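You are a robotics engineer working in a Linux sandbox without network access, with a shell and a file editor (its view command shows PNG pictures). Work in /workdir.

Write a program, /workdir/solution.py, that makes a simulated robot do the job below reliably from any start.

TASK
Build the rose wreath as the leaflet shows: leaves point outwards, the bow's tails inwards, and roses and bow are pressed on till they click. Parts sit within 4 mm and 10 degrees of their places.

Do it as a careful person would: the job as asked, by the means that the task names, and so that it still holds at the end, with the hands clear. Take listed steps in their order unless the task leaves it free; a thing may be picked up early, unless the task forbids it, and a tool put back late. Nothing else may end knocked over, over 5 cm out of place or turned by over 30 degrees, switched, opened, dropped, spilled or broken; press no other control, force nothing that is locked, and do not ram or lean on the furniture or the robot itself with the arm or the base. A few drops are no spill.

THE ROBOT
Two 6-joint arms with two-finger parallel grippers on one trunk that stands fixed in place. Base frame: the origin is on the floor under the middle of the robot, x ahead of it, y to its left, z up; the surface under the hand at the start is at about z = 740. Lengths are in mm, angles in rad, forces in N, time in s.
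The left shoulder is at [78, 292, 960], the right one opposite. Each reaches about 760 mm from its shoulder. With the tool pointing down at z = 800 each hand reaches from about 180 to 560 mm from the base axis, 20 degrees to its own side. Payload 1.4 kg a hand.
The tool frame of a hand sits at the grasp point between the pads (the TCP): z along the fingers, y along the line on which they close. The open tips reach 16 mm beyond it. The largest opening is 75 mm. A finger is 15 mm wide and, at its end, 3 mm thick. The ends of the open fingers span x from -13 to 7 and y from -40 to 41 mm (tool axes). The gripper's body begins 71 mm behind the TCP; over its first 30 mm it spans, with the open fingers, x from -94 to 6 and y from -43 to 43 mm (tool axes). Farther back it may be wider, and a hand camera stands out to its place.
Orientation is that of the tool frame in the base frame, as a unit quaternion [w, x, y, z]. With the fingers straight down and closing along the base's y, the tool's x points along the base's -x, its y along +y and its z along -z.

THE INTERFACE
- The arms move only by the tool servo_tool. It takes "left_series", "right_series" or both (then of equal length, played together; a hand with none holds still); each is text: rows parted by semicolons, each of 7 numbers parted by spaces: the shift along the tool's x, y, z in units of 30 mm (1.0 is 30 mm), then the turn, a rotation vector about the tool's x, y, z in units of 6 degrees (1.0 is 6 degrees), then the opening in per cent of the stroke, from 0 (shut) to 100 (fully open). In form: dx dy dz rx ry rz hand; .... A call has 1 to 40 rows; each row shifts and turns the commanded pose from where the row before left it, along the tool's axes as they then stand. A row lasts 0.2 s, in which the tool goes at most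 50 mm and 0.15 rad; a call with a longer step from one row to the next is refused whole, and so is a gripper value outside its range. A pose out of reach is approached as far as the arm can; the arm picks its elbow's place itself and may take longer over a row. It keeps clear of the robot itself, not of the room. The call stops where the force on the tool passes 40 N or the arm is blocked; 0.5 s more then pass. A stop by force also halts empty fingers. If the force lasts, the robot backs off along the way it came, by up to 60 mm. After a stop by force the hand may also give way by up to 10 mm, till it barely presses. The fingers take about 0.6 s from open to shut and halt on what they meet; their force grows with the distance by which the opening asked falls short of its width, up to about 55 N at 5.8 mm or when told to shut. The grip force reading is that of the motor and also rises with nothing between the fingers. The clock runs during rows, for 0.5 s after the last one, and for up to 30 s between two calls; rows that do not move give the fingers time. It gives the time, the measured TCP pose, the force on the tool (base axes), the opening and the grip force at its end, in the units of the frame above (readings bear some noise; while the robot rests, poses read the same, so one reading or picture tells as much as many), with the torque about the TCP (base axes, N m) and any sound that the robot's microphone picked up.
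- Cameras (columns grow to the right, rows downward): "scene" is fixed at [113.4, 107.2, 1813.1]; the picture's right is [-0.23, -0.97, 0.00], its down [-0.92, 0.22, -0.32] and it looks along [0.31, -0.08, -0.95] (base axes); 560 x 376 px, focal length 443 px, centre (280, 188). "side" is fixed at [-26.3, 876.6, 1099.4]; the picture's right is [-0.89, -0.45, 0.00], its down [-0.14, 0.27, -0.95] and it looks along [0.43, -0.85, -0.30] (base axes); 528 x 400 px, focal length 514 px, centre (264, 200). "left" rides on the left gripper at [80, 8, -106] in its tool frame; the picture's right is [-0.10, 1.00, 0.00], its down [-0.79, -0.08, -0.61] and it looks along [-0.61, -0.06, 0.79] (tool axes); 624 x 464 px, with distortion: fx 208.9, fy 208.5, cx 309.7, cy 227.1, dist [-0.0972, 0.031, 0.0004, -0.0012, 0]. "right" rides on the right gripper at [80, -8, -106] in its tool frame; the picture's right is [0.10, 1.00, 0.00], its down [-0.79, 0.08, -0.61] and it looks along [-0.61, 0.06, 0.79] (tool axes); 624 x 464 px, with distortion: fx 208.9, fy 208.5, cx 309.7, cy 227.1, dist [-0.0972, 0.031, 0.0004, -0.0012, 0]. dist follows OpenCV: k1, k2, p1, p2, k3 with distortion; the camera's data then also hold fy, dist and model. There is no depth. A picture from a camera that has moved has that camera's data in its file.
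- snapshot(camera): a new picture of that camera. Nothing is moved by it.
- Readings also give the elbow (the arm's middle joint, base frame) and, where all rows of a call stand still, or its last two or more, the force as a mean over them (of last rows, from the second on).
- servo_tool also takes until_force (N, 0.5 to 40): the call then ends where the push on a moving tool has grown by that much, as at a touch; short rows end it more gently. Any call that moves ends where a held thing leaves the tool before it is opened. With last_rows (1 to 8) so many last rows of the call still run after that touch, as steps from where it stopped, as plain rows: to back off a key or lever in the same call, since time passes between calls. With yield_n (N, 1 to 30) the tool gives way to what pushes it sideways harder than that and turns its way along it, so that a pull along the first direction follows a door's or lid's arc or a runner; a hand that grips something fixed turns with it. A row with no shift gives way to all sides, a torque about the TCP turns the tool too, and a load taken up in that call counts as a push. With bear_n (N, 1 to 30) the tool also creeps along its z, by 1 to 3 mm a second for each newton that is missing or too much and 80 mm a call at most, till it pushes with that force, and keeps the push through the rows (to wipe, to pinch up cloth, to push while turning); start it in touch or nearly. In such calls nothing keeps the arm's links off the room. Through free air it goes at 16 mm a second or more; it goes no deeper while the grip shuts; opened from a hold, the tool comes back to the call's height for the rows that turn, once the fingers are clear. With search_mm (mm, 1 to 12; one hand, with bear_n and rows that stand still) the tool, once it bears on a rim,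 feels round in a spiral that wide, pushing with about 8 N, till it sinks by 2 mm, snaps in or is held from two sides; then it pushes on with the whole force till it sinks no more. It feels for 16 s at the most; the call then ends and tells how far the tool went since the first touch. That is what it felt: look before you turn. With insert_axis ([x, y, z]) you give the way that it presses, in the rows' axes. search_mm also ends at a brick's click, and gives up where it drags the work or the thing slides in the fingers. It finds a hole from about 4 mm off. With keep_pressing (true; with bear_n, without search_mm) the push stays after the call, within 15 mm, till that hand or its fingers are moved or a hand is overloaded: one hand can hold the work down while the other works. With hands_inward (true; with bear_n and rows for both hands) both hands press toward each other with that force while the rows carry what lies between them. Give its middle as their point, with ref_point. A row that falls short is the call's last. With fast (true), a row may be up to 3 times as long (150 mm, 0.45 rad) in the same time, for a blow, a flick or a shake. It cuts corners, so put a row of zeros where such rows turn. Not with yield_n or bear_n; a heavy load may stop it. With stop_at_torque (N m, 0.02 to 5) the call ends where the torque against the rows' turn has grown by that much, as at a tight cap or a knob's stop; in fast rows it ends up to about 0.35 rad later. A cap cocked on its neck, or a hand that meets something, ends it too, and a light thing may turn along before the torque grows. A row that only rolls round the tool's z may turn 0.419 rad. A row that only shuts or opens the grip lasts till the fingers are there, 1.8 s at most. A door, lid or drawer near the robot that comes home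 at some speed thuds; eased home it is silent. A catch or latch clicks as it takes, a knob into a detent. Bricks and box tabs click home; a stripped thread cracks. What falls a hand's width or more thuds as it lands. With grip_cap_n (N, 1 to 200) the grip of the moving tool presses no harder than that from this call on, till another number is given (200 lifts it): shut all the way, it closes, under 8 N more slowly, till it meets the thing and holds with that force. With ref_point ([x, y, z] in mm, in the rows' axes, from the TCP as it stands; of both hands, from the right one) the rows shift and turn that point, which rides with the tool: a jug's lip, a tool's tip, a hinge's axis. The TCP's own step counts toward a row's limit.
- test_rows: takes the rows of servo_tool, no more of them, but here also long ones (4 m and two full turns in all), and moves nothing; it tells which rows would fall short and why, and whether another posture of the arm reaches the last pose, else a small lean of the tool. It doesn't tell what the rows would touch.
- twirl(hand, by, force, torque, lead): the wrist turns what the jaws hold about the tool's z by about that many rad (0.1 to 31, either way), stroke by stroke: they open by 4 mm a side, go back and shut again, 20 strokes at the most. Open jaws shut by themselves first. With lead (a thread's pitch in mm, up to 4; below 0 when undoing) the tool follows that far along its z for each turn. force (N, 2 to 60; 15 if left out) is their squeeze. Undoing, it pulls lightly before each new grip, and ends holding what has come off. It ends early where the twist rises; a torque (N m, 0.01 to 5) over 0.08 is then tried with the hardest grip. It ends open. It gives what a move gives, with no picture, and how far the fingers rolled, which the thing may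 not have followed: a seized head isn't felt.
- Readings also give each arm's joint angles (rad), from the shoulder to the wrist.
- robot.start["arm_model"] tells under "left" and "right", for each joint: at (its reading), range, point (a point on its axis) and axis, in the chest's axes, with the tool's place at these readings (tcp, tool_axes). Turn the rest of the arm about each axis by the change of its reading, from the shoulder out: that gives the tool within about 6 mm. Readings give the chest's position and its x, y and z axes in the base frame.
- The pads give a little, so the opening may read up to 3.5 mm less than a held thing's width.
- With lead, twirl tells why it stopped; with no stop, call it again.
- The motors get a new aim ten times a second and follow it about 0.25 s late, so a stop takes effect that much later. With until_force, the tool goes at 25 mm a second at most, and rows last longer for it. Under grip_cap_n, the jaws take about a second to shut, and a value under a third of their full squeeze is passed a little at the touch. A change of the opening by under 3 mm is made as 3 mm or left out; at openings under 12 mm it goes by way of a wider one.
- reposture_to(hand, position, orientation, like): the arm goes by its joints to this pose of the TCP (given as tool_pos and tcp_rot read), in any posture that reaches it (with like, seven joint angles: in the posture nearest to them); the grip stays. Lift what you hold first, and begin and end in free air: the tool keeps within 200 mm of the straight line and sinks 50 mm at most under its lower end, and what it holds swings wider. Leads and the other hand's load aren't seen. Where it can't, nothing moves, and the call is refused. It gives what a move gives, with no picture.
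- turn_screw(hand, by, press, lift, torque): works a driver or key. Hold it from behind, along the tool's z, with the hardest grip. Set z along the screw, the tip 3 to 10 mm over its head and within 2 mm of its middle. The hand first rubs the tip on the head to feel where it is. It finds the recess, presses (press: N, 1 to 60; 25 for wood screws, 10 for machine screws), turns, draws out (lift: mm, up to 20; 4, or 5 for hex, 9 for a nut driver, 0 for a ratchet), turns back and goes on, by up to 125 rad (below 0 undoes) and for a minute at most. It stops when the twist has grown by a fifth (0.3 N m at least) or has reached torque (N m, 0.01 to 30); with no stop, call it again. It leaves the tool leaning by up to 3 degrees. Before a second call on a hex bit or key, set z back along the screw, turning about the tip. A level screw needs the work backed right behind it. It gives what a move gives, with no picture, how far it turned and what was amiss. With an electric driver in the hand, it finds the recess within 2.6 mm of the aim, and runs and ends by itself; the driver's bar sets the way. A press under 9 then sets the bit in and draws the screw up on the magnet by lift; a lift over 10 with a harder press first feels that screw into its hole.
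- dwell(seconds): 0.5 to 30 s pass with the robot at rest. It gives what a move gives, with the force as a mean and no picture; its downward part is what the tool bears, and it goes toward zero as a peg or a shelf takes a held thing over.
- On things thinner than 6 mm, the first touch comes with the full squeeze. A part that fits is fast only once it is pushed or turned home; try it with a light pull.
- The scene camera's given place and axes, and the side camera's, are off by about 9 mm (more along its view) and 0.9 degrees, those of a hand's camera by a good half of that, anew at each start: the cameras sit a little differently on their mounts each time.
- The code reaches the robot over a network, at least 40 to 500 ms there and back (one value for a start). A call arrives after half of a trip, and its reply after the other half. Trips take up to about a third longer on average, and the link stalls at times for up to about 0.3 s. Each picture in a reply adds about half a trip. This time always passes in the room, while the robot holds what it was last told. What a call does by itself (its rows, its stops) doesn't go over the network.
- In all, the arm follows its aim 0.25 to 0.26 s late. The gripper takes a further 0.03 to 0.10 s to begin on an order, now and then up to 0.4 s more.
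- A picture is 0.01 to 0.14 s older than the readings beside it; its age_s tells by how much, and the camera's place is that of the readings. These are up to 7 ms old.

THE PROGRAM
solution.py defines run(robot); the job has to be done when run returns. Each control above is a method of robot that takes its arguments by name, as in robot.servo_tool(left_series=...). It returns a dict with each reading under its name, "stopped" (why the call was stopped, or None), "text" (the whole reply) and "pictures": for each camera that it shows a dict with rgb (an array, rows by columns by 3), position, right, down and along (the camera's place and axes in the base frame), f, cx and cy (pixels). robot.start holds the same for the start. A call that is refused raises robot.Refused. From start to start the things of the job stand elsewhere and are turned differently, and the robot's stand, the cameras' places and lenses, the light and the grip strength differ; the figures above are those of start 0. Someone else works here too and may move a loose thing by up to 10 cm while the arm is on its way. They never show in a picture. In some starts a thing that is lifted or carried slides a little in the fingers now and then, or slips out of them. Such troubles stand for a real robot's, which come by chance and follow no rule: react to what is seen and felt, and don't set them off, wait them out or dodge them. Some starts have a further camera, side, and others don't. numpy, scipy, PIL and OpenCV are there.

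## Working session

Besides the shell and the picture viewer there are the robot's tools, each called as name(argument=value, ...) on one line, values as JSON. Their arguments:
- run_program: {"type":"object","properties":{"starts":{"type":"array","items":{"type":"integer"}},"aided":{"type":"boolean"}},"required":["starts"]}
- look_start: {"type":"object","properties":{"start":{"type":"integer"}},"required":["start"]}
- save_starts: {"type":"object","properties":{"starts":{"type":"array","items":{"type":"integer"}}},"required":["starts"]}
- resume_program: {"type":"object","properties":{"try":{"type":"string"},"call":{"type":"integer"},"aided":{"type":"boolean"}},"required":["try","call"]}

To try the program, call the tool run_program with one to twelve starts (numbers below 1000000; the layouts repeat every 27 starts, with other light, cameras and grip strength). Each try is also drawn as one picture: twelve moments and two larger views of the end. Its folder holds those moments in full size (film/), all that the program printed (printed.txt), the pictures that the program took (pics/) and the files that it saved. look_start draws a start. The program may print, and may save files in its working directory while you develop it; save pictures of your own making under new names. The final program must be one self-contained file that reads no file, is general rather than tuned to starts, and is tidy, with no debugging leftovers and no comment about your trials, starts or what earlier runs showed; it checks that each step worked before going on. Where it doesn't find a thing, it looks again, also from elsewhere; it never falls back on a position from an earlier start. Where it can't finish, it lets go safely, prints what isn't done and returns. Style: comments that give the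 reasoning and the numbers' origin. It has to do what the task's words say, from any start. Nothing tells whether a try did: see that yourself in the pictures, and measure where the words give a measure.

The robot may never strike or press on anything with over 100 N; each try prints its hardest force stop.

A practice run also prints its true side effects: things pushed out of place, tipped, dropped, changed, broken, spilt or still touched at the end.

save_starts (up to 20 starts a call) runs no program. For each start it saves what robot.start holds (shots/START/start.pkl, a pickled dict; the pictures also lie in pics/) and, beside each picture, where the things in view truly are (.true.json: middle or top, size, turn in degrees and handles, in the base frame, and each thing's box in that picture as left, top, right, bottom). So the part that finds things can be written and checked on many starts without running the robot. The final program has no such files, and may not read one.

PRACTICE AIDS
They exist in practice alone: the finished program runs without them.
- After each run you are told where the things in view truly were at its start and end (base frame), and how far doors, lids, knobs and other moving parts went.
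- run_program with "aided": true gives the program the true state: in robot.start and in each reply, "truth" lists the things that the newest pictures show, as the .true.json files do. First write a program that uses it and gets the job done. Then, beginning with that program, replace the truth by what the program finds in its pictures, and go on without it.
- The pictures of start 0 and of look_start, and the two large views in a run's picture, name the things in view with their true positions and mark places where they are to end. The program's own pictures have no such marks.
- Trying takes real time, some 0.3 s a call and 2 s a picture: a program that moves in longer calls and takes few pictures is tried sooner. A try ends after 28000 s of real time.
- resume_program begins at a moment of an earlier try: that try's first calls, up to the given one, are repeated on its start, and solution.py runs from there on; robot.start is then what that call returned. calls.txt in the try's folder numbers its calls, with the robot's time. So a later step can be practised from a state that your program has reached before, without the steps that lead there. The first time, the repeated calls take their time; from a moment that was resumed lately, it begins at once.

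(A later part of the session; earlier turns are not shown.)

```bash
cd /workdir && cat src/k_build.py
```

```text
# ---------------------------------------------------------------- the job

def is_there(guess):
    """Whether a picture bears a guess out, by its edges or else its colours, or shows too little of it to tell."""
    return guess.share > 0.35 or guess.shown.sum() < 40 or cover(guess.shape, guess.views, guess.pivot, 0)(guess.T[None])[0] > 0.6


def edge_on(guess):
    """Whether a picture shows a leaf with its blades edge on: only its stem, a quarter of the outline, can then be matched."""
    return guess.shape is SHAPES["leaf"] and guess.share > 0.2 and facing(guess).max() < 0.35


class Builder:
    """Always works on the leaflet's first unfinished step, one move at a time, from what is known just then."""

    def __init__(self, robot):
        self.bench = Bench(robot)
        self.wreath = Wreath(self.bench)
        self.part = self.origin = None  # the part last handled, and the tool's pose where it was picked up
        self.obstacle = None  # a part that keeps the fingers from another one
        self.mishaps = 0  # with the part that is now in the fingers
        self.step = None  # the leaflet's step that is to be checked once it is done
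        self.slides = 0  # attempts to true up the ring

    def loose_parts(self):
        return [part for part in self.bench.parts if not part.seat]

    def in_the_way(self, part):
        radius = WREATH_RADIUS if self.wreath.arcs else PLACE_RADIUS
        return part is self.obstacle or distances(part, self.wreath.frame[None, :2, 3])[0] < radius and part.setbacks < 4

    def neighbour(self, part, reach):
        """The nearest loose part, or the next one if that has given trouble."""
        gaps = {each: distances(each, part.middle[None, :2])[0] for each in self.loose_parts() if each is not part}
        return min((each for each in gaps if gaps[each] < reach), key=lambda each: gaps[each] + 30 * each.setbacks, default=None)

    def blocker(self, part):
        """A loose part that keeps the hand from a plain grasp on another one, and can itself be taken well."""
        bench, others = self.bench, [each for each in self.loose_parts() if each is not part]
        grasp = plain_grasp(bench.arms, part, bench.heights(part, *others))
        for each in others if grasp else ():
            hinders = np.isinf(hindrance(*grasp, Heights().including([(each.shape, each.T)]), 0)[0])
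            if hinders and each.setbacks < 3 and plain_grasp(bench.arms, each, bench.heights(each)):
                return each
        return None

    def holder(self, part):
        """The shape and pose of the arc or board in whose slot a part stands, if it does."""
        wreath, boards = self.wreath, self.bench.calibration.boards
        for seat in wreath.seats:
            if seat.kind == part.kind == "leaf" and seat.quarter in wreath.arcs and gap(part.T, wreath.place(seat))[0] < TAB:
                return wreath.arcs[seat.quarter].shape, wreath.arcs[seat.quarter].T
        if slotted(part.shape, part.T):
            return BOARD, lying(boards[np.linalg.norm(boards[:, :2] - part.T[:2, 3], axis=1).argmin()])
        return None

    # ---- planning

    def ways(self, part):
        """All the ways to fit a part: the seat, a leaf's low side, and the poses to go through."""
        seats = [seat for seat in self.wreath.seats if seat.kind == part.kind and not seat.part]
        step = next(seats for seats in self.wreath.steps.values() if any(seat.kind == part.kind and not seat.part for seat in seats))
        places = [(seat, self.wreath.place(seat)) for seat in seats if seat in step]
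        if part.kind == "looped":  # any heading will do at which the loop lies on the table
            turned = np.array([places[0][1] @ pose(rot_z(angle * DEG)) for angle in range(0, 360, 15)])
            return [(seats[0], 0, [T]) for T in turned[self.bench.ground.clears(turned, part.shape.sparse, 14, -1)]]
        if part.kind == "leaf":
            tab = pose(None, [0, 0, -TAB])
            return [(seat, side, [T @ pose(leaf_tilt(side)) @ inv(tab), T]) for seat, T in places for side in (-1, 1)]
        return [(seat, 0, [T]) for seat, T in places]

    def planner(self, part, direct):
        """The ways to fit a part, and a planner that also knows some free spots to put it down on."""
        bench, middle = self.bench, self.wreath.frame[:3, 3]
        heights, boards = bench.heights(part), bench.calibration.boards
        reserved = Heights(heights.top.copy(), heights.table)
        reserved.top[reserved.within(middle, PLACE_RADIUS + 6)] = TABLE + 50
        # Parts are put down on, between or just behind the boards, where nothing else is kept.
        places = grid(boards[:, 0].mean() + np.arange(-130, 231, 12), np.arange(boards[1, 1] - 110, boards[0, 1] + 110, 12))
        room = np.maximum(reserved.room(places, TABLE), reserved.room(places, BOARD_TOP))
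        size = np.ptp(part.shape.sparse[:, :2], axis=0).max() / 2
        costs = np.where(room > min(size + 4, 40), ramp(room, size + 35, size) + np.linalg.norm(places - middle[:2], axis=1) / 400, np.inf)
        if part is self.obstacle:
            costs[np.linalg.norm(places - part.middle[:2], axis=1) < 100] = np.inf
        spots = []
        while len(spots) < 14 and np.isfinite(costs.min()):
            spots.append([*places[costs.argmin()], costs.min()])
            costs[np.linalg.norm(places - spots[-1][:2], axis=1) < 65] = np.inf
        # Both arms reach the inside of the ring, so an upright part can change hands there.
        if direct and len(self.wreath.arcs) == 4 and part.T[2, 2] > 0.7:
            reserved = Heights(np.where(reserved.within(middle, RING_IN), heights.top, reserved.top), heights.table)
            spots.append([*middle[:2], 1.2])
        spots, ways = np.reshape(spots, (-1, 3)), self.ways(part)
        spots[:, 2] += 1.5 * (cdist(spots[:, :2], np.reshape(part.stops, (-1, 2))) < 45).sum(1)  # lest it goes round in circles
        return ways, Planner(bench.arms, part, np.array([way[2] for way in ways]), direct, heights, reserved, spots)

    # ---- taking and leaving

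    def approach(self, arm, part, T):
        """Bring the tool to a pose at a part.  A last picture on the way in corrects both poses; gives it and the tool's."""
        bench = self.bench
        bench.travel(arm, T @ pose(None, [0, 0, -APPROACH]))
        view = bench.snap(arm)
        guess = Guess(part.shape, part.T, loose(1.5, 0.015), [view.behind(bench.around(part.middle, part))])
        fit([guess], ROUGH)
        say("    before", twist(part.T, guess.T, part.middle)[:3], guess.met.round(), guess.shown.round(), "%.2f" % cover(part.shape, guess.views, part.middle, 0)(guess.T[None])[0])  #DEV
        mark(guess.views, "before", (part.kind, guess.T))  #DEV
        # If it has been found again after a miss, this picture is at fault: it may shine, or lie before its own colour.
        seen = is_there(guess)
        part.missed = not (seen or edge_on(guess) or part.missed)
        if part.missed:
            raise Trouble("the %s may have been moved" % NAMES[part.kind])
        if seen:
            T, part.T = guess.T @ inv(part.T) @ T, guess.T
        arm.go(T @ pose(None, [0, 0, -APPROACH / 2]), 2.5, step=10)
        arm.go(T, 1.5, step=6)
        return view, T

    def push(self, part, arm, T, move):
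        """Shove a part with shut fingers.  The joints' friction takes a stroke off its line by up to 5 mm;
        so the stroke is first begun in the air, and then aimed against the error that shows there."""
        arm.opening = 0
        part.pushes, part.fumbles = part.pushes + 1, 0
        over = T @ pose(None, [0, 0, -APPROACH])
        self.bench.travel(arm, shifted(over, -14 * unit(move)))
        trim = arm.stroke(arm.tool, over, 0)
        _, T = self.approach(arm, part, T)
        # The tips brush the table with about 1 N, lest they pass over a blade; a board they would drag along.
        T = shifted(T, -3.5 * UP * (self.bench.ground.under(apply(T, [0, 0, 16]) + np.outer(np.linspace(0, 1, 12), move), 8) < TABLE + 1).all())
        for done in range(3):
            say("    stroke", trim * 1000, (arm.tool - T)[:3, 3] - move * done / 3)  #DEV
            trim = 0.3 * trim + 0.7 * arm.stroke(shifted(T, move * done / 3), shifted(T, move * (done + 1) / 3), trim)
            if not arm.near(shifted(T, move * (done + 1) / 3), 10):  # something holds the fingers up
                break
            mark([self.bench.snap(arm)], "push", (part.kind, part.T))  #DEV
        part.T = shifted(part.T, unit(move) * max((arm.tool - T)[:3, 3] @ unit(move) - 15, 0))
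        arm.go(arm.tool @ pose(None, [0, 0, -APPROACH]), step=8)

    def pick(self, arm, part, grasp, T):
        """Take a part up; unless it is surely held and free, it is left where it lay."""
        grasps = grasps_of(part.kind)
        arm.opening = grasps.needs[grasp] / 0.75
        view, T = self.approach(arm, part, T)
        self.origin, lay = T, part.T
        miss = (inv(arm.tool) @ T)[:3, 3] * [1, 0, 1]  # the closing fingers take out the rest
        arm.hold = arm.anchor = shifted(inv(grasps.held[grasp].astype(float)), miss)
        arm.load, arm.grasp, self.mishaps = part, grasp, 0
        say("    miss", (inv(T) @ arm.tool)[:3, 3], miss)  #DEV
        with contextlib.suppress(*FAILURES):
            if np.linalg.norm(miss) < 5 and self.lift(arm, view):  # from farther off it would be held by its very edge, and fall
                part.fumbles = 0
                return
        part.failed.add((arm.side, grasps.grip[grasp]))
        part.fumbles += 1
        if arm.dropped:
            raise Trouble("the %s has slipped out" % NAMES[part.kind])
        with contextlib.suppress(Trouble):
            if arm.tool[2, 3] > T[2, 3] + 6:
                arm.go(shifted(T, UP), step=6)
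        self.release(arm, lay)
        raise Trouble("the %s was not gripped well" % NAMES[part.kind])

    def lift(self, arm, before):
        """Shut the fingers and lift the part; the opening and a picture tell whether it is held."""
        part, grasps = arm.load, grasps_of(arm.load.kind)
        arm.grip(0)
        say("    width", arm.width, grasps.widths[arm.grasp])  #DEV
        if abs(arm.width + 1 - grasps.widths[arm.grasp]) > 5:  # the pads give a little
            return False
        if self.holder(part) and not self.draw_out(arm, before, *self.holder(part)):
            return False
        arm.go(self.bench.raised(arm, arm.tool, self.origin[2, 3] + 30), step=8)
        held = held_pose(arm, [self.bench.snap(arm)])
        if is_there(held):
            arm.hold = arm.anchor = inv(arm.tool) @ held.T
        return is_there(held) or arm.width > 1.5 and (edge_on(held) or not grasps.fits[arm.grasp])  # a finger may hide most of it

    def draw_out(self, arm, before, shape, T):
        """Draw a leaf out of a thing's slot.  It leans there as far as it can, so it is set upright first: jammed, it would lift the thing."""
        leaf, others = arm.tool @ arm.hold, [thing for thing in self.bench.things() if thing[0] is not shape]

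        def in_place(view):
            guess = Guess(shape, T, loose(0.7, 0.003), [view.behind(others)], trust=on_top)
            fit([guess], (2, 2))
            return guess.share

        for lean in (0, 0), (0, -2.5), (2.5, 0), (-2.5, 0), (0, 2.5):
            R = rot_z(heading_of(leaf)) @ rot(np.r_[lean, 0] * DEG)
            upright = pose(R, apply(leaf, -TAB / 2 * UP) + R @ (TAB / 2 * UP)) @ inv(arm.hold)
            arm.go(upright, step=2, touching=True)
            arm.go(shifted(upright, (TAB + 3) * UP), step=2, touching=True)
            shares = in_place(before), in_place(self.bench.snap(arm))
            say("    drawn out", shares)  #DEV
            if shares[1] > 0.65 * shares[0] - 0.1:
                return True
            arm.go(upright, step=2, touching=True)
        return False

    def release(self, arm, T=None):
        """Let go of the part and draw back; it is taken to lie as it was held, unless a pose is given."""
        part, arm.load = arm.load, None
        part.T = arm.tool @ arm.hold if T is None else T
        if arm.opening == 0:
            arm.grip(max(grasps_of(part.kind).needs[arm.grasp], arm.width + 10))
        arm.go(arm.tool @ pose(None, [0, 0, -APPROACH]), step=8)

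    def put_down(self, arm, T):
        self.bench.travel(arm, self.bench.raised(arm, T, T[2, 3] + 20))
        arm.go(shifted(T, 5 * UP), 2.5, step=8)
        arm.go(T, step=3, touching=True)
        self.release(arm)

    def fetch(self, kind, seats):
        """Choose a part, one that is in the way if there is any, look at it closely and pick it up."""
        wreath, parts = self.wreath, self.loose_parts()
        parts = [part for part in parts if part.kind != kind and self.in_the_way(part)] or [part for part in parts if part.kind == kind]
        if not parts:
            self.part = None
            self.bench.hunt()
            if any(part.kind == kind for part in self.loose_parts()):
                return
            if kind in self.bench.lost:  # it may be half hidden by a neighbour, where it was last seen
                self.obstacle = self.neighbour(self.bench.lost[kind], 60)
                self.bench.parts.append(self.bench.lost.pop(kind))
            raise Trouble("no %s is found" % NAMES[kind])
        # The farthest part goes first, while there are the most seats to choose from.
        part = self.part = min(parts, key=lambda part: (part is not self.obstacle, part.setbacks // 2, part is not self.part, not self.in_the_way(part),
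                                                        -np.linalg.norm(part.middle - wreath.frame[:3, 3])))
        say("FETCH", part.kind, part.middle, "tilt %.0f" % (tilt_of(part.T) / DEG))  #DEV
        near = [seat for seat in seats if seat.kind == part.kind and kind in ("plain", "leaf")
                and np.linalg.norm(apply(wreath.place(seat), part.shape.middle) - part.middle) < 40]
        views = self.bench.inspect(part, [wreath.place(seat) for seat in near])
        for seat in near:  # after a mishap it may be in its place all the same
            with contextlib.suppress(Trouble):
                if wreath.confirm(seat, part, views):
                    return wreath.fill(seat, part)
        planner = self.planner(part, part.kind == kind)[1]
        arm, grasp, T = planner.plan()
        cost = planner.cost  #DEV
        # A part easily slips from an awkward grasp.  So room is made for a plain one, or else it is pushed to where there is room.
        if planner.easiest >= AWKWARD and part is not self.obstacle:
            self.obstacle = self.blocker(part)
            say("  blocker", self.obstacle and (self.obstacle.kind, self.obstacle.middle))  #DEV
            if self.obstacle:
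                return
        hopeless = arm is None or planner.easiest >= AWKWARD and (arm.side, planner.grasps.grip[grasp]) in part.failed
        hopeless |= part.fumbles >= 2
        poor = hopeless or planner.easiest >= AWKWARD and planner.grasps.costs[grasp] >= 4
        if poor and not self.holder(part) and part.pushes < 2 + hopeless * (1 + part.setbacks):
            outlook, *push = planner.push()
            say("  push %.1f" % outlook, "instead of %.1f" % cost, *([push[0].side, apply(push[1], [0, 0, 16]), push[2], push[1][:3, 2]] if push[0] else []))  #DEV
            if outlook < (np.inf if hopeless else 11):
                return self.push(part, *push)
        if arm is None:
            self.obstacle = self.neighbour(part, 110)
            raise Trouble("no grasp for the %s" % NAMES[part.kind])
        say("  plan %.1f" % cost, arm.side, "grip", grasps_of(part.kind).grip[grasp], "cost %.1f" % grasps_of(part.kind).costs[grasp], "lean %.0f" % (180 - tilt_of(T) / DEG), "room %.2f" % arm.room(T), "at", part.middle)  #DEV
        self.pick(arm, part, grasp, T)

    def bring(self, arm, kind):
        """Fit the held part if it is due and can be fitted as it is held; else put it down where it can be taken better."""
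        part, wreath = arm.load, self.wreath
        ways, planner = self.planner(part, part.kind == kind and self.mishaps < 2)
        cost, _, T, number = planner.deliver(arm, np.array([arm.grasp]), inv(arm.hold)[None], np.zeros(1))
        say("  BRING %.1f" % cost, "seat", None if number is None else (ways[number][0].quarter, ways[number][1]), *([] if T is None else [T[:3, 3], "lean %.0f" % (180 - tilt_of(T) / DEG), "room %.2f" % arm.room(T)]))  #DEV
        if not np.isfinite(cost) or self.mishaps > 3:
            self.put_down(arm, shifted(self.origin, UP))
            raise Trouble("no place for the %s" % NAMES[part.kind])
        self.obstacle = None
        if number is None:
            part.setbacks += 0.5
            part.stops.append(apply(T @ arm.hold, part.shape.middle)[:2])
            if planner.grasps.costs[arm.grasp] >= AWKWARD:  # if it falls as it lay, something else is tried
                part.failed.add((arm.side, planner.grasps.grip[arm.grasp]))
            return self.put_down(arm, T)
        seat, side, _ = ways[number]
        if kind == "looped":
            wreath.site = T @ arm.hold
            self.put_down(arm, T)
            self.bench.inspect(part)
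            if not wreath.holds(seat, part.T):
                raise Trouble("the looped arc does not lie flat in its place")
            return wreath.fill(seat, part)
        fitting, seat.access = Fitting(wreath, arm, seat), (arm, planner.grasps.needs[arm.grasp], inv(wreath.place(seat)) @ T)
        part.failed.add((arm.side, grasps_of(kind).grip[arm.grasp]))  # only matters if it has to be taken again
        if kind == "plain":
            fitting.join_arc()
        elif kind == "leaf":
            fitting.plant_leaf(side)
        else:
            fitting.press_on(T @ arm.hold)
        part.T = fitting.now
        wreath.fill(seat, part)
        self.release(arm)
        self.check(seat, fitting.views())

    def check(self, seat, views):
        """Make sure of a seat.  A part that is not seen in it from any side is taken again, unless it has clicked on or carries others."""
        wreath, part = self.wreath, seat.part
        if wreath.confirm(seat, part, views) or any(wreath.confirm(seat, part, self.bench.close_views(part.middle, count)) for count in (2, 3)):
            return
        if seat.kind in ("plain", "leaf") and not any(each.host is part for each in self.bench.parts):
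            self.part = part
            wreath.empty(seat)
            raise Trouble("the %s does not sit in its place" % NAMES[seat.kind])
        print("In doubt: the %s on quarter %d." % (NAMES[seat.kind], seat.quarter))

    # ---- the whole

    def review(self):
        """Look the whole wreath over, since fitting one part may have disturbed another."""
        self.step = None
        for quarter, arc in self.wreath.arcs.items():
            views = self.bench.close_views(arc.middle)
            for seat in self.wreath.seats:
                if seat.quarter == quarter and seat.part and seat.kind != "looped":
                    self.check(seat, views)

    def true_up(self):
        """The joints' play lets the ring shear, which takes the last arc up to 4 mm aside; tells whether that had to be put right.

        The arc is slid by its white rose, which can still be gripped as when it was fitted: its neighbours came before it."""
        bench, wreath = self.bench, self.wreath
        seat = next(seat for seat in wreath.steps["the white roses"] if seat.quarter == 2)
        self.check(seat, bench.close_views(wreath.frame[:3, 3]))
        aside = apply(inv(wreath.frame) @ wreath.arcs[2].T, [RING_MID, 0, 0])[1]
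        say("  ASIDE %.1f" % aside, shear(bench.robot))  #DEV
        aside += FORCED.pop() if FORCED else 0  #DEV
        if abs(aside) < 1.5 or self.slides == 3:
            return False
        arm, width, tool = seat.access
        self.slides, self.step, arm.opening = self.slides + 1, "the bow", width / 0.75
        bench.travel(arm, wreath.place(seat) @ tool @ pose(None, [0, 0, -APPROACH]))
        if not wreath.confirm(seat, seat.part, [bench.snap(arm)]):
            raise Trouble("the %s is not seen in its place" % NAMES[seat.kind])
        T = wreath.place(seat) @ tool
        arm.go(T, 1.2, step=6)
        try:
            arm.grip(0)
            arm.go(shifted(T, -1.2 * aside * wreath.frame[:3, 1]), 0.7, step=1, touching=True)  # a fifth is lost in the rose's play
            say("  slid", -aside, arm.width, (arm.tool - T)[:3, 3] @ wreath.frame[:3, :3])  #DEV
        finally:
            arm.grip(width)
            arm.go(arm.tool @ pose(None, [0, 0, -APPROACH]), step=8)
        return True

    def recover(self):
        """Open a hand that has lost its part; that part is looked for below it."""
        for arm in self.bench.arms:
            if arm.dropped and arm.load:
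                part, T = arm.load, arm.tool @ arm.hold
                part.T = resting(part.shape, T[None, :3, :3], apply(T, part.shape.middle)[None, :2], self.bench.ground)[0]
                arm.load = None
                arm.grip(min(grasps_of(part.kind).needs[arm.grasp], 75))
                self.bench.inspect(part)
            arm.dropped = False

    def advance(self):
        """Make one move; tells whether there is more to do."""
        wreath = self.wreath
        if self.bench.scene_pose is None:
            self.survey()
        self.recover()
        if self.step and self.step not in wreath.undone():
            self.review()
        if not wreath.undone():
            return self.true_up()
        seats = [seat for seat in wreath.steps[wreath.undone()[0]] if not seat.part]
        holding = [arm for arm in self.bench.arms if arm.load]
        if holding:
            self.step = wreath.undone()[0] if wreath.arcs else None
            self.bring(holding[0], seats[0].kind)
        else:
            if not wreath.arcs:
                wreath.choose_site()
            self.fetch(seats[0].kind, seats)
        return True

    def survey(self):
        """Calibrate, and find the parts; what the first pictures do not show is looked for from elsewhere."""
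        self.bench.recount(self.bench.calibrate())
        for _ in range(2):
            if self.bench.missing():
                self.bench.hunt()

    def build(self):
        """Go on till all is done, or a part has given too much trouble; a setback that no part is to blame for counts tenfold."""
        setbacks = 0
        while setbacks < 60 and not (self.part and self.part.setbacks > 16):
            checkpoint(self)  #DEV
            try:
                if not self.advance():
                    return
            except FAILURES as trouble:
                print("Setback:", trouble)
                if not isinstance(trouble, Trouble): say(traceback.format_exc())  #DEV
                say("SETBACK", trouble)  #DEV
                setbacks, self.mishaps = setbacks + (1 if self.part else 10), self.mishaps + 1
                if self.part:
                    self.part.setbacks += 1

    def finish(self):
        """Let go of any part where it came from, and take both hands away."""
        for arm in self.bench.arms:
            with contextlib.suppress(*FAILURES):
                if arm.load:
                    self.put_down(arm, shifted(self.origin, UP))
        for arm in 2 * self.bench.arms:  # the one may have stood in the other's way
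            with contextlib.suppress(*FAILURES):
                self.bench.park(arm)
        print("Not done: " + ", ".join(self.wreath.undone()) + "." if self.wreath.undone() else "The wreath is built.")


def run(robot):
    builder = Builder(robot)
    builder.build()
    builder.finish()
```

```bash
cd /workdir && cat ed.py && for f in src/*.py; do awk -v f=$(basename $f .py) 'length>132 && !/#DEV/ {print f":"FNR":"length": "$0}' $f; done | wc -l;  for f in src/*.py; do awk -v f=$(basename $f .py) 'length>132 && !/#DEV/ {print f":"FNR":"length": "$0}' $f; done | cut -c1-260; python3 -c "import black" ; python3 -c "import yapf"; python3 -c "import autopep8"
```

```text
def sub(f,a,b):
    import glob
    f=glob.glob('/workdir/src/%s_*.py'%f)[0] if '/' not in f else f
    s=open(f).read(); assert s.count(a)==1,(f,s.count(a),a); open(f,'w').write(s.replace(a,b))
def swap(f,start,end,new):
    import glob
    f=glob.glob('/workdir/src/%s_*.py'%f)[0]
    s=open(f).read(); assert s.count(start)==1,(f,start); a=s.index(start); b=s.index(end,a+1) if end else len(s); open(f,'w').write(s[:a]+new+s[b:])
62
b_arm:159:137:         self.command = self.kin.forward(aim + np.where(run > 0.03, np.where(np.abs(miss) > 0.015, 0.7, 0.25) * miss, 0) * (not touching))
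c_vision:176:144:         return corners, unit(np.array([self.surface[np.linalg.norm(self.surface - corner, axis=1) < 6].mean(0) - corner for corner in corners]))
c_vision:219:135:         inner, outer = (image[tuple(((pixels + step * normals - corner) * scale).round().astype(int).T[::-1])] for step in (-0.4, 1.0))
c_vision:240:142:         inside = np.where((((near - outside) ** 2 - (deep - outside) ** 2).sum(1) > 0)[:, None], near, deep)  # a stem is only two pixels wide
c_vision:307:139:                     J, where = np.c_[J, -moves, np.cross(moves, points - cameras[number].pivot)], np.r_[own, places[len(guesses) + number]]
d_shapes:105:133:     pieces = [prism("red", circle(12.9, 0, 20), circle(12.9, 8, 20)), prism("red", *([[x, y, z] for x, z in knot] for y in (-7, 7)))]
d_shapes:119:133:     """An arc with roses, each given as its colour and angle.  They hide the pegs, and in their stead show how the ring is turned."""
d_shapes:120:156:     seated = [(material, points + [*polar(RING_MID, angle), RING_TOP], faces) for colour, angle in roses for material, points, faces in rose_pieces(colour)]
e_calib:76:138:         guess = Guess(Shape(fingers(views[0].width)), np.eye(4), loose(4, 0.008), bare, arm.eye[:3, 3], lambda points: points[:, 2] > -48)
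f_space:74:133:         return tuple(np.clip(((points[..., i] - self.CORNER[i]) / self.CELL + 0.5).astype(int), 0, self.SIZE[i] - 1) for i in (0, 1))
f_space:102:141:             world += np.sign(points[:, 1:2]).astype(np.float32) * (T[:, None, :3, 1] * np.reshape(widths, (-1, 1, 1)) / 2).astype(np.float32)
fa_find:54:146:             total += sum(sample(image, view.pixels(spread_out(local, points))).sum(1) for image, points in zip(images, shape.spots.values())) / 70
fa_find:58:133:             within = view.pixels((corners + (3 + blur) * inward)[last] @ local[:, :3, :3].transpose(0, 2, 1) + local[:, None, :3, 3])
fa_find:78:143:     guess.quality = np.sqrt(max(weights @ covers / weights.sum(), 0) * (weights @ guess.met) / max(weights @ guess.shown, 10 * weights.mean()))
fa_find:89:136:     R = Rotation.from_rotvec(np.outer(rng.uniform(0, 2 * np.pi, count), UP)) * Rotation.from_rotvec(leans) * Rotation.from_rotvec(tilts)
fa_find:110:153:                 T = T @ stack(Rotation.from_rotvec(np.outer(rng.permutation(moves[..., 0].ravel()) / 35 * moves.any(2).ravel(), UP)).as_matrix(), 0 * UP)
fa_find:113:142:         guesses = [fitted(SHAPES[kind], start, views[:4]) for start in [*T[scores > scores.max() - (0.08 if kind in ARCS else 0.25)], *hints]]
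fa_find:134:141:             seen &= ground.table[ground.cells(points + rays * (TABLE - 15 - points[..., 2:]) / rays[..., 2:])]  # the floor's colours mislead
fa_find:138:151:         self.maps = ramp((totals / weights[..., None]).max(0), 0.2, 1) * ((level < BOARD_TOP + 10) & ground.table[ground.cells(self.spots)])[..., None]
fa_find:187:134:     # The space round the boards, and in front of them, is kept for the parts; seen only from afar, these can pass for something tall.
fa_find:219:153:     for kinds, paint, size in ((ARCS, "green", 20), (["bow"], "red", 12), (["orange"], "orange", 11), (["white"], "white", 11), (["leaf"], "green", 10)):
g_grasps:13:141:         return [([24, 0, 17.3], [0, 1, 0], 37.2, 0, True), ([0, 0, 0], [0, 1, 0], 6.9, 1.5, False), ([0, 0, -4], [1, 0, 0], 3, 2, False)] + \
g_grasps:18:139:     return [([*polar(RING_MID, angle), 9.5], rot_z(angle * DEG)[:, 0], 34.6, abs(angle) / 30, True) for angle in (0, -15, 15, -29, 29)] + \
g_grasps:46:136:                     columns.append((tools.astype(np.float32), straight.astype(np.float32), *(np.full(len(rounds), x) for x in numbers)))
g_grasps:47:143:         self.tools, self.held, self.widths, self.costs, self.fits, self.grip, self.aside = (np.concatenate(column) for column in zip(*columns))
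g_grasps:77:144:     return (Rotation.from_euler("ZYX", np.c_[azimuth + 0 * out, -out, side]) * Rotation.from_rotvec(np.outer(roll, UP))).as_matrix() @ TOOL_DOWN
g_grasps:87:147:         costs[likely] = np.where(room > least, 5 * np.maximum(0.2 - room, 0) + 22 * np.maximum(0.08 - room, 0) + 2 * (1 + T[likely, 2, 2]), np.inf)
g_grasps:92:133:     """What the things around add to that, when the hand comes in along its fingers and shuts them; give is taken off the margins."""
g_grasps:116:152:         costs[some] = bounds[some] + hindrance(T[some], grasps.opening(numbers[some]), grasps.widths[numbers[some]], heights, give + 2 * bool(arm.load))
g_grasps:125:153:     costs, T = (np.hstack(column)[0] for column in zip(*(takes(arm, grasps, part.T[None], chosen, grasps.tools[chosen], heights, 0.05) for arm in arms)))
g_grasps:158:138:         costs, T = takes(arm, self.grasps, np.concatenate(self.seats), chosen, tools, self.heights, 0.03 if arm.load else 0.12, give=give)
g_grasps:177:139:             taking.append(takes(arm, grasps, P, plain[some], grasps.tools[plain[some]], self.heights, 0.05)[0] + grasps.costs[plain[some]])
g_grasps:185:134:         return np.where(np.isfinite(costs), costs, 3 * self.DETOUR + distance / 100 + (1 - P[:, 2, 2]) * (4 - 3 * P[:, 0, 0])) + spots
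g_grasps:203:144:             if kind == "leaf" and len(tilts) > 1 and tilt == tilts[0]:  # it easily falls on its side, but over its tips only from 68 degrees on
g_grasps:213:134:         """The cheapest end for any of some grasps: the cost, the grasp's place in the list, the tool's pose and the seat's number."""
g_grasps:221:175:             costs, T = takes(arm, self.grasps, self.releases[0], chosen[some], tools[some], self.heights, -0.03 if arm.load else 0.03, self.releases[1][:, None] + spent[some])
g_grasps:236:135:                 spent = costs + grasps.costs[chosen] + 1.5 * np.array([(arm.side, grasps.grip[i]) in self.part.failed for i in chosen])
g_grasps:263:152:             costs = np.minimum(costs, (takes(arm, grasps, P, plain, grasps.tools[plain], heights, 0.02)[0] + grasps.costs[plain]).min(1) + 1.5 * uneven)
g_grasps:268:141:         return np.where(edge[1:] > min(edge[0] + 4, 50), costs + 15 * (heights.under(spread_out(moves, points)) > level + 2).mean(1), np.inf)
g_grasps:296:134:         """The best push with shut fingers, for a part that is hard to take: its cost, the arm, the tool's first pose and its move."""
g_grasps:314:137:                 touch = np.where(tips[..., 2] < alone.under(tips), tips[..., 2], 0).max(1) - apply(part.T, part.shape.sparse)[:, 2].min()
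h_bench:91:157:                 if arm.room(across).min() > least and free.all() and (not arm.load or heights.clears(across @ arm.hold, arm.load.shape.sparse, 14, 8).all()):
h_bench:179:141:         costs = wish(unit(eyes - target)) + np.linalg.norm(eyes - target, axis=1) / 250 + 0.08 * np.abs(postures - arm.q).max(1) + 4 * hidden
h_bench:191:133:             for T in itertools.islice(self.viewpoints(arm, np.reshape(targets, (-1, 3)), distances, wish, heights, ahead), 0, 24, 4):
h_bench:220:141:         second = max((find_board(scene, (280, low), (620, high), turns) for low, high in sides if low < high), key=lambda found: found[0])[1]
h_bench:255:133:         find_parts(views, self.ground, self.things, self.missing, self.close_views, lambda kind, T: self.parts.append(Part(kind, T)))
h_bench:264:146:                     views.append(self.snap(self.stand(point, lambda ways: 3 - 3 * ways[:, 2], [self.nearest_arm(point)], (270, 330)), learn=True))
i_wreath:118:135:         views = [view.behind(bench.around(middle, part, *arcs.values(), *(seat.part for seat in roses), radius=240)) for view in views]
i_wreath:119:155:         ring = [(dressed(arc.kind, tuple((seat.kind, seat.degrees) for seat in roses if seat.quarter == quarter)), arc.T) for quarter, arc in arcs.items()]
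i_wreath:129:135:         share = sum(guess.met.sum() for guess in guesses[1:]) / max(sum(guess.shown.sum() for guess in guesses[1:]), 10) if arcs else 1
j_fitting:73:143:             return 2.5 * ((ways @ own) ** 2 + np.abs(ways[:, 2] - 0.5) + 2 * np.mean([screened(ways, point, screens) for point in watched], 0))
j_fitting:76:146:             self.witness = bench.stand(np.vstack([seated + 8 * UP, seated + 28 * UP]), wish, [bench.other(arm)], (215, 255, 290, 330, 390), ahead)
j_fitting:128:147:         ends = {way: (neighbours[way].T @ JOINTS[-way] if way in neighbours else place @ JOINTS[way])[:3, 3] + heights[way] * UP for way in JOINTS}
j_fitting:175:142:             arm.follow(arm.posture(path) + np.outer(ramp(np.arange(1, len(path) + 1) / len(path), onset, onset + 0.5), strain), touching=True)
k_build:62:133:         step = next(seats for seats in self.wreath.steps.values() if any(seat.kind == part.kind and not seat.part for seat in seats))
k_build:82:139:         costs = np.where(room > min(size + 4, 40), ramp(room, size + 35, size) + np.linalg.norm(places - middle[:2], axis=1) / 400, np.inf)
k_build:129:144:         T = shifted(T, -3.5 * UP * (self.bench.ground.under(apply(T, [0, 0, 16]) + np.outer(np.linspace(0, 1, 12), move), 8) < TABLE + 1).all())
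k_build:179:143:         """Draw a leaf out of a thing's slot.  It leans there as far as it can, so it is set upright first: jammed, it would lift the thing."""
k_build:216:136:         parts = [part for part in parts if part.kind != kind and self.in_the_way(part)] or [part for part in parts if part.kind == kind]
k_build:227:152:         part = self.part = min(parts, key=lambda part: (part is not self.obstacle, part.setbacks // 2, part is not self.part, not self.in_the_way(part),
k_build:298:139:         """Make sure of a seat.  A part that is not seen in it from any side is taken again, unless it has clicked on or carries others."""
k_build:300:144:         if wreath.confirm(seat, part, views) or any(wreath.confirm(seat, part, self.bench.close_views(part.middle, count)) for count in (2, 3)):Traceback (most recent call last):
  File "<string>", line 1, in <module>
    import black
ModuleNotFoundError: No module named 'black'
Traceback (most recent call last):
  File "<string>", line 1, in <module>
    import yapf
ModuleNotFoundError: No module named 'yapf'
Traceback (most recent call last):
  File "<string>", line 1, in <module>
    import autopep8
ModuleNotFoundError: No module named 'autopep8'
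```

```bash
cd /workdir && for f in src/*.py; do awk -v f=$(basename $f .py) 'length>130 && length<=132 && !/#DEV/ {print f":"FNR":"length": "$0}' $f; done | cut -c1-260; cat build.py; cat tmp/dead.py
```

```text
a_base:196:132:         """How far the joints are from their stops, and the elbow from 0.3 rad short of stretched out; at -0.1 either is used up."""
b_arm:92:131:         """A joint only starts once its command leads by enough to break its friction, so it rests within a band round the command.
b_arm:183:131:             pushed = np.maximum(way * lead + np.abs(miss) * 0.8 + np.where(moved, 0, 0.12 * band), 0.6 * band + 0.6 * np.abs(miss))
b_arm:233:131:         """Push a point of the held part straight down, harder and harder, till it clicks; strained so, the wrist does not tilt."""
fa_find:4:132: NAMES = {"looped": "looped arc", "plain": "plain arc", "leaf": "leaf", "orange": "orange rose", "white": "white rose", "bow": "bow"}
fa_find:20:132:     rises = [(ground.under(world) - world[..., 2]).max(1) for world in (spread_out(some, shape.sparse) for some in batches(T, 500))]
fa_find:47:132:         images = [cv2.GaussianBlur(np.where(view.hidden, np.uint8(110), image), (0, 0), max(0.3, blur * scale)) for image in images]
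fa_find:168:131:     labels = cv2.connectedComponents(cv2.morphologyEx(np.uint8(bare & behind), cv2.MORPH_OPEN, np.ones((3, 3))), connectivity=4)[1]
g_grasps:83:131:     above = np.flatnonzero((T[:, 2, 2] < -0.5) & (T[:, 2, 3] + 16 * T[:, 2, 2] - np.abs(T[:, 2, 1]) * (width / 2 + 3) > TABLE - 3))
g_grasps:227:132:         """The arm, the grasp and the tool's pose at the part for the cheapest whole move; awkward grasps are only tried in need."""
g_grasps:264:132:         # It must not run into anything higher than what it rests on; within 50 mm of the table's edge, it must move away from that.
h_bench:92:132:                     legs = [(start, first, line(start, first, 25)), (first, last, across[2::2]), (last, goal, line(last, goal, 25))]
h_bench:107:131:         options = [line(arm.tool, shifted(arm.tool, 45.0 * way), 15) for way in grid([-2, -1, 0, 1, 2], [-2, -1, 0, 1, 2], [1, 2])]
h_bench:238:132:         points = np.vstack([apply(lying(place, BOARD_TOP), at_height(grid(*[np.arange(-100, 101, 8)] * 2), 0)) for place in boards])
k_build:240:131:         # A part easily slips from an awkward grasp.  So room is made for a plain one, or else it is pushed to where there is room.
k_build:320:131:         """The joints' play lets the ring shear, which takes the last arc up to 4 mm aside; tells whether that had to be put right.
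k_build:340:132:             arm.go(shifted(T, -1.2 * aside * wreath.frame[:3, 1]), 0.7, step=1, touching=True)  # a fifth is lost in the rose's play
import glob,sys
src=''
for f in sorted(glob.glob('/workdir/src/*.py')): src+=open(f).read().rstrip('\n')+'\n\n\n'
for f in sys.argv[1:]: src+=open(f).read().rstrip('\n')+'\n\n\n'
open('/workdir/solution.py','w').write(src.rstrip('\n')+'\n')
compile(src,'solution.py','exec')
lib=''.join(open(f).read()+'\n\n' for f in sorted(glob.glob('/workdir/src/*.py')))
open('/workdir/lib.py','w').write(lib)
import ast,collections,re
src=open('/workdir/solution.py').read(); t=ast.parse(src)
loads=collections.Counter()
for n in ast.walk(t):
    if isinstance(n,ast.Name) and isinstance(n.ctx,ast.Load): loads[n.id]+=1
    if isinstance(n,ast.Attribute) and isinstance(n.ctx,ast.Load): loads[n.attr]+=1
for n in ast.walk(t):
    if isinstance(n,(ast.FunctionDef,ast.ClassDef)) and not loads[n.name] and n.name[:2]!='__': print('unused def',n.name)
    if isinstance(n,ast.Attribute) and isinstance(n.ctx,ast.Store) and not loads[n.attr]: print('unused attr',n.attr,n.lineno)
    if isinstance(n,ast.FunctionDef):
        st={m.id for m in ast.walk(n) if isinstance(m,ast.Name) and isinstance(m.ctx,ast.Store)}|{a.arg for a in n.args.args}
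        ld={m.id for m in ast.walk(n) if isinstance(m,ast.Name) and isinstance(m.ctx,ast.Load)}
        for x in st-ld-{'_','self'}: print('unused local',n.name,x)
for n in t.body:
    if isinstance(n,ast.Assign):
        for m in ast.walk(n.targets[0]):
            if isinstance(m,ast.Name) and not loads[m.id]: print('unused global',m.id)
print('long lines',sum(len(l)>140 for l in src.split('\n')),sum(len(l)>130 for l in src.split('\n')),sum(len(l)>120 for l in src.split('\n')))
print([n.name for n in ast.walk(t) if isinstance(n,(ast.FunctionDef,ast.ClassDef)) and not ast.get_docstring(n) and n.end_lineno-n.lineno>9])
```

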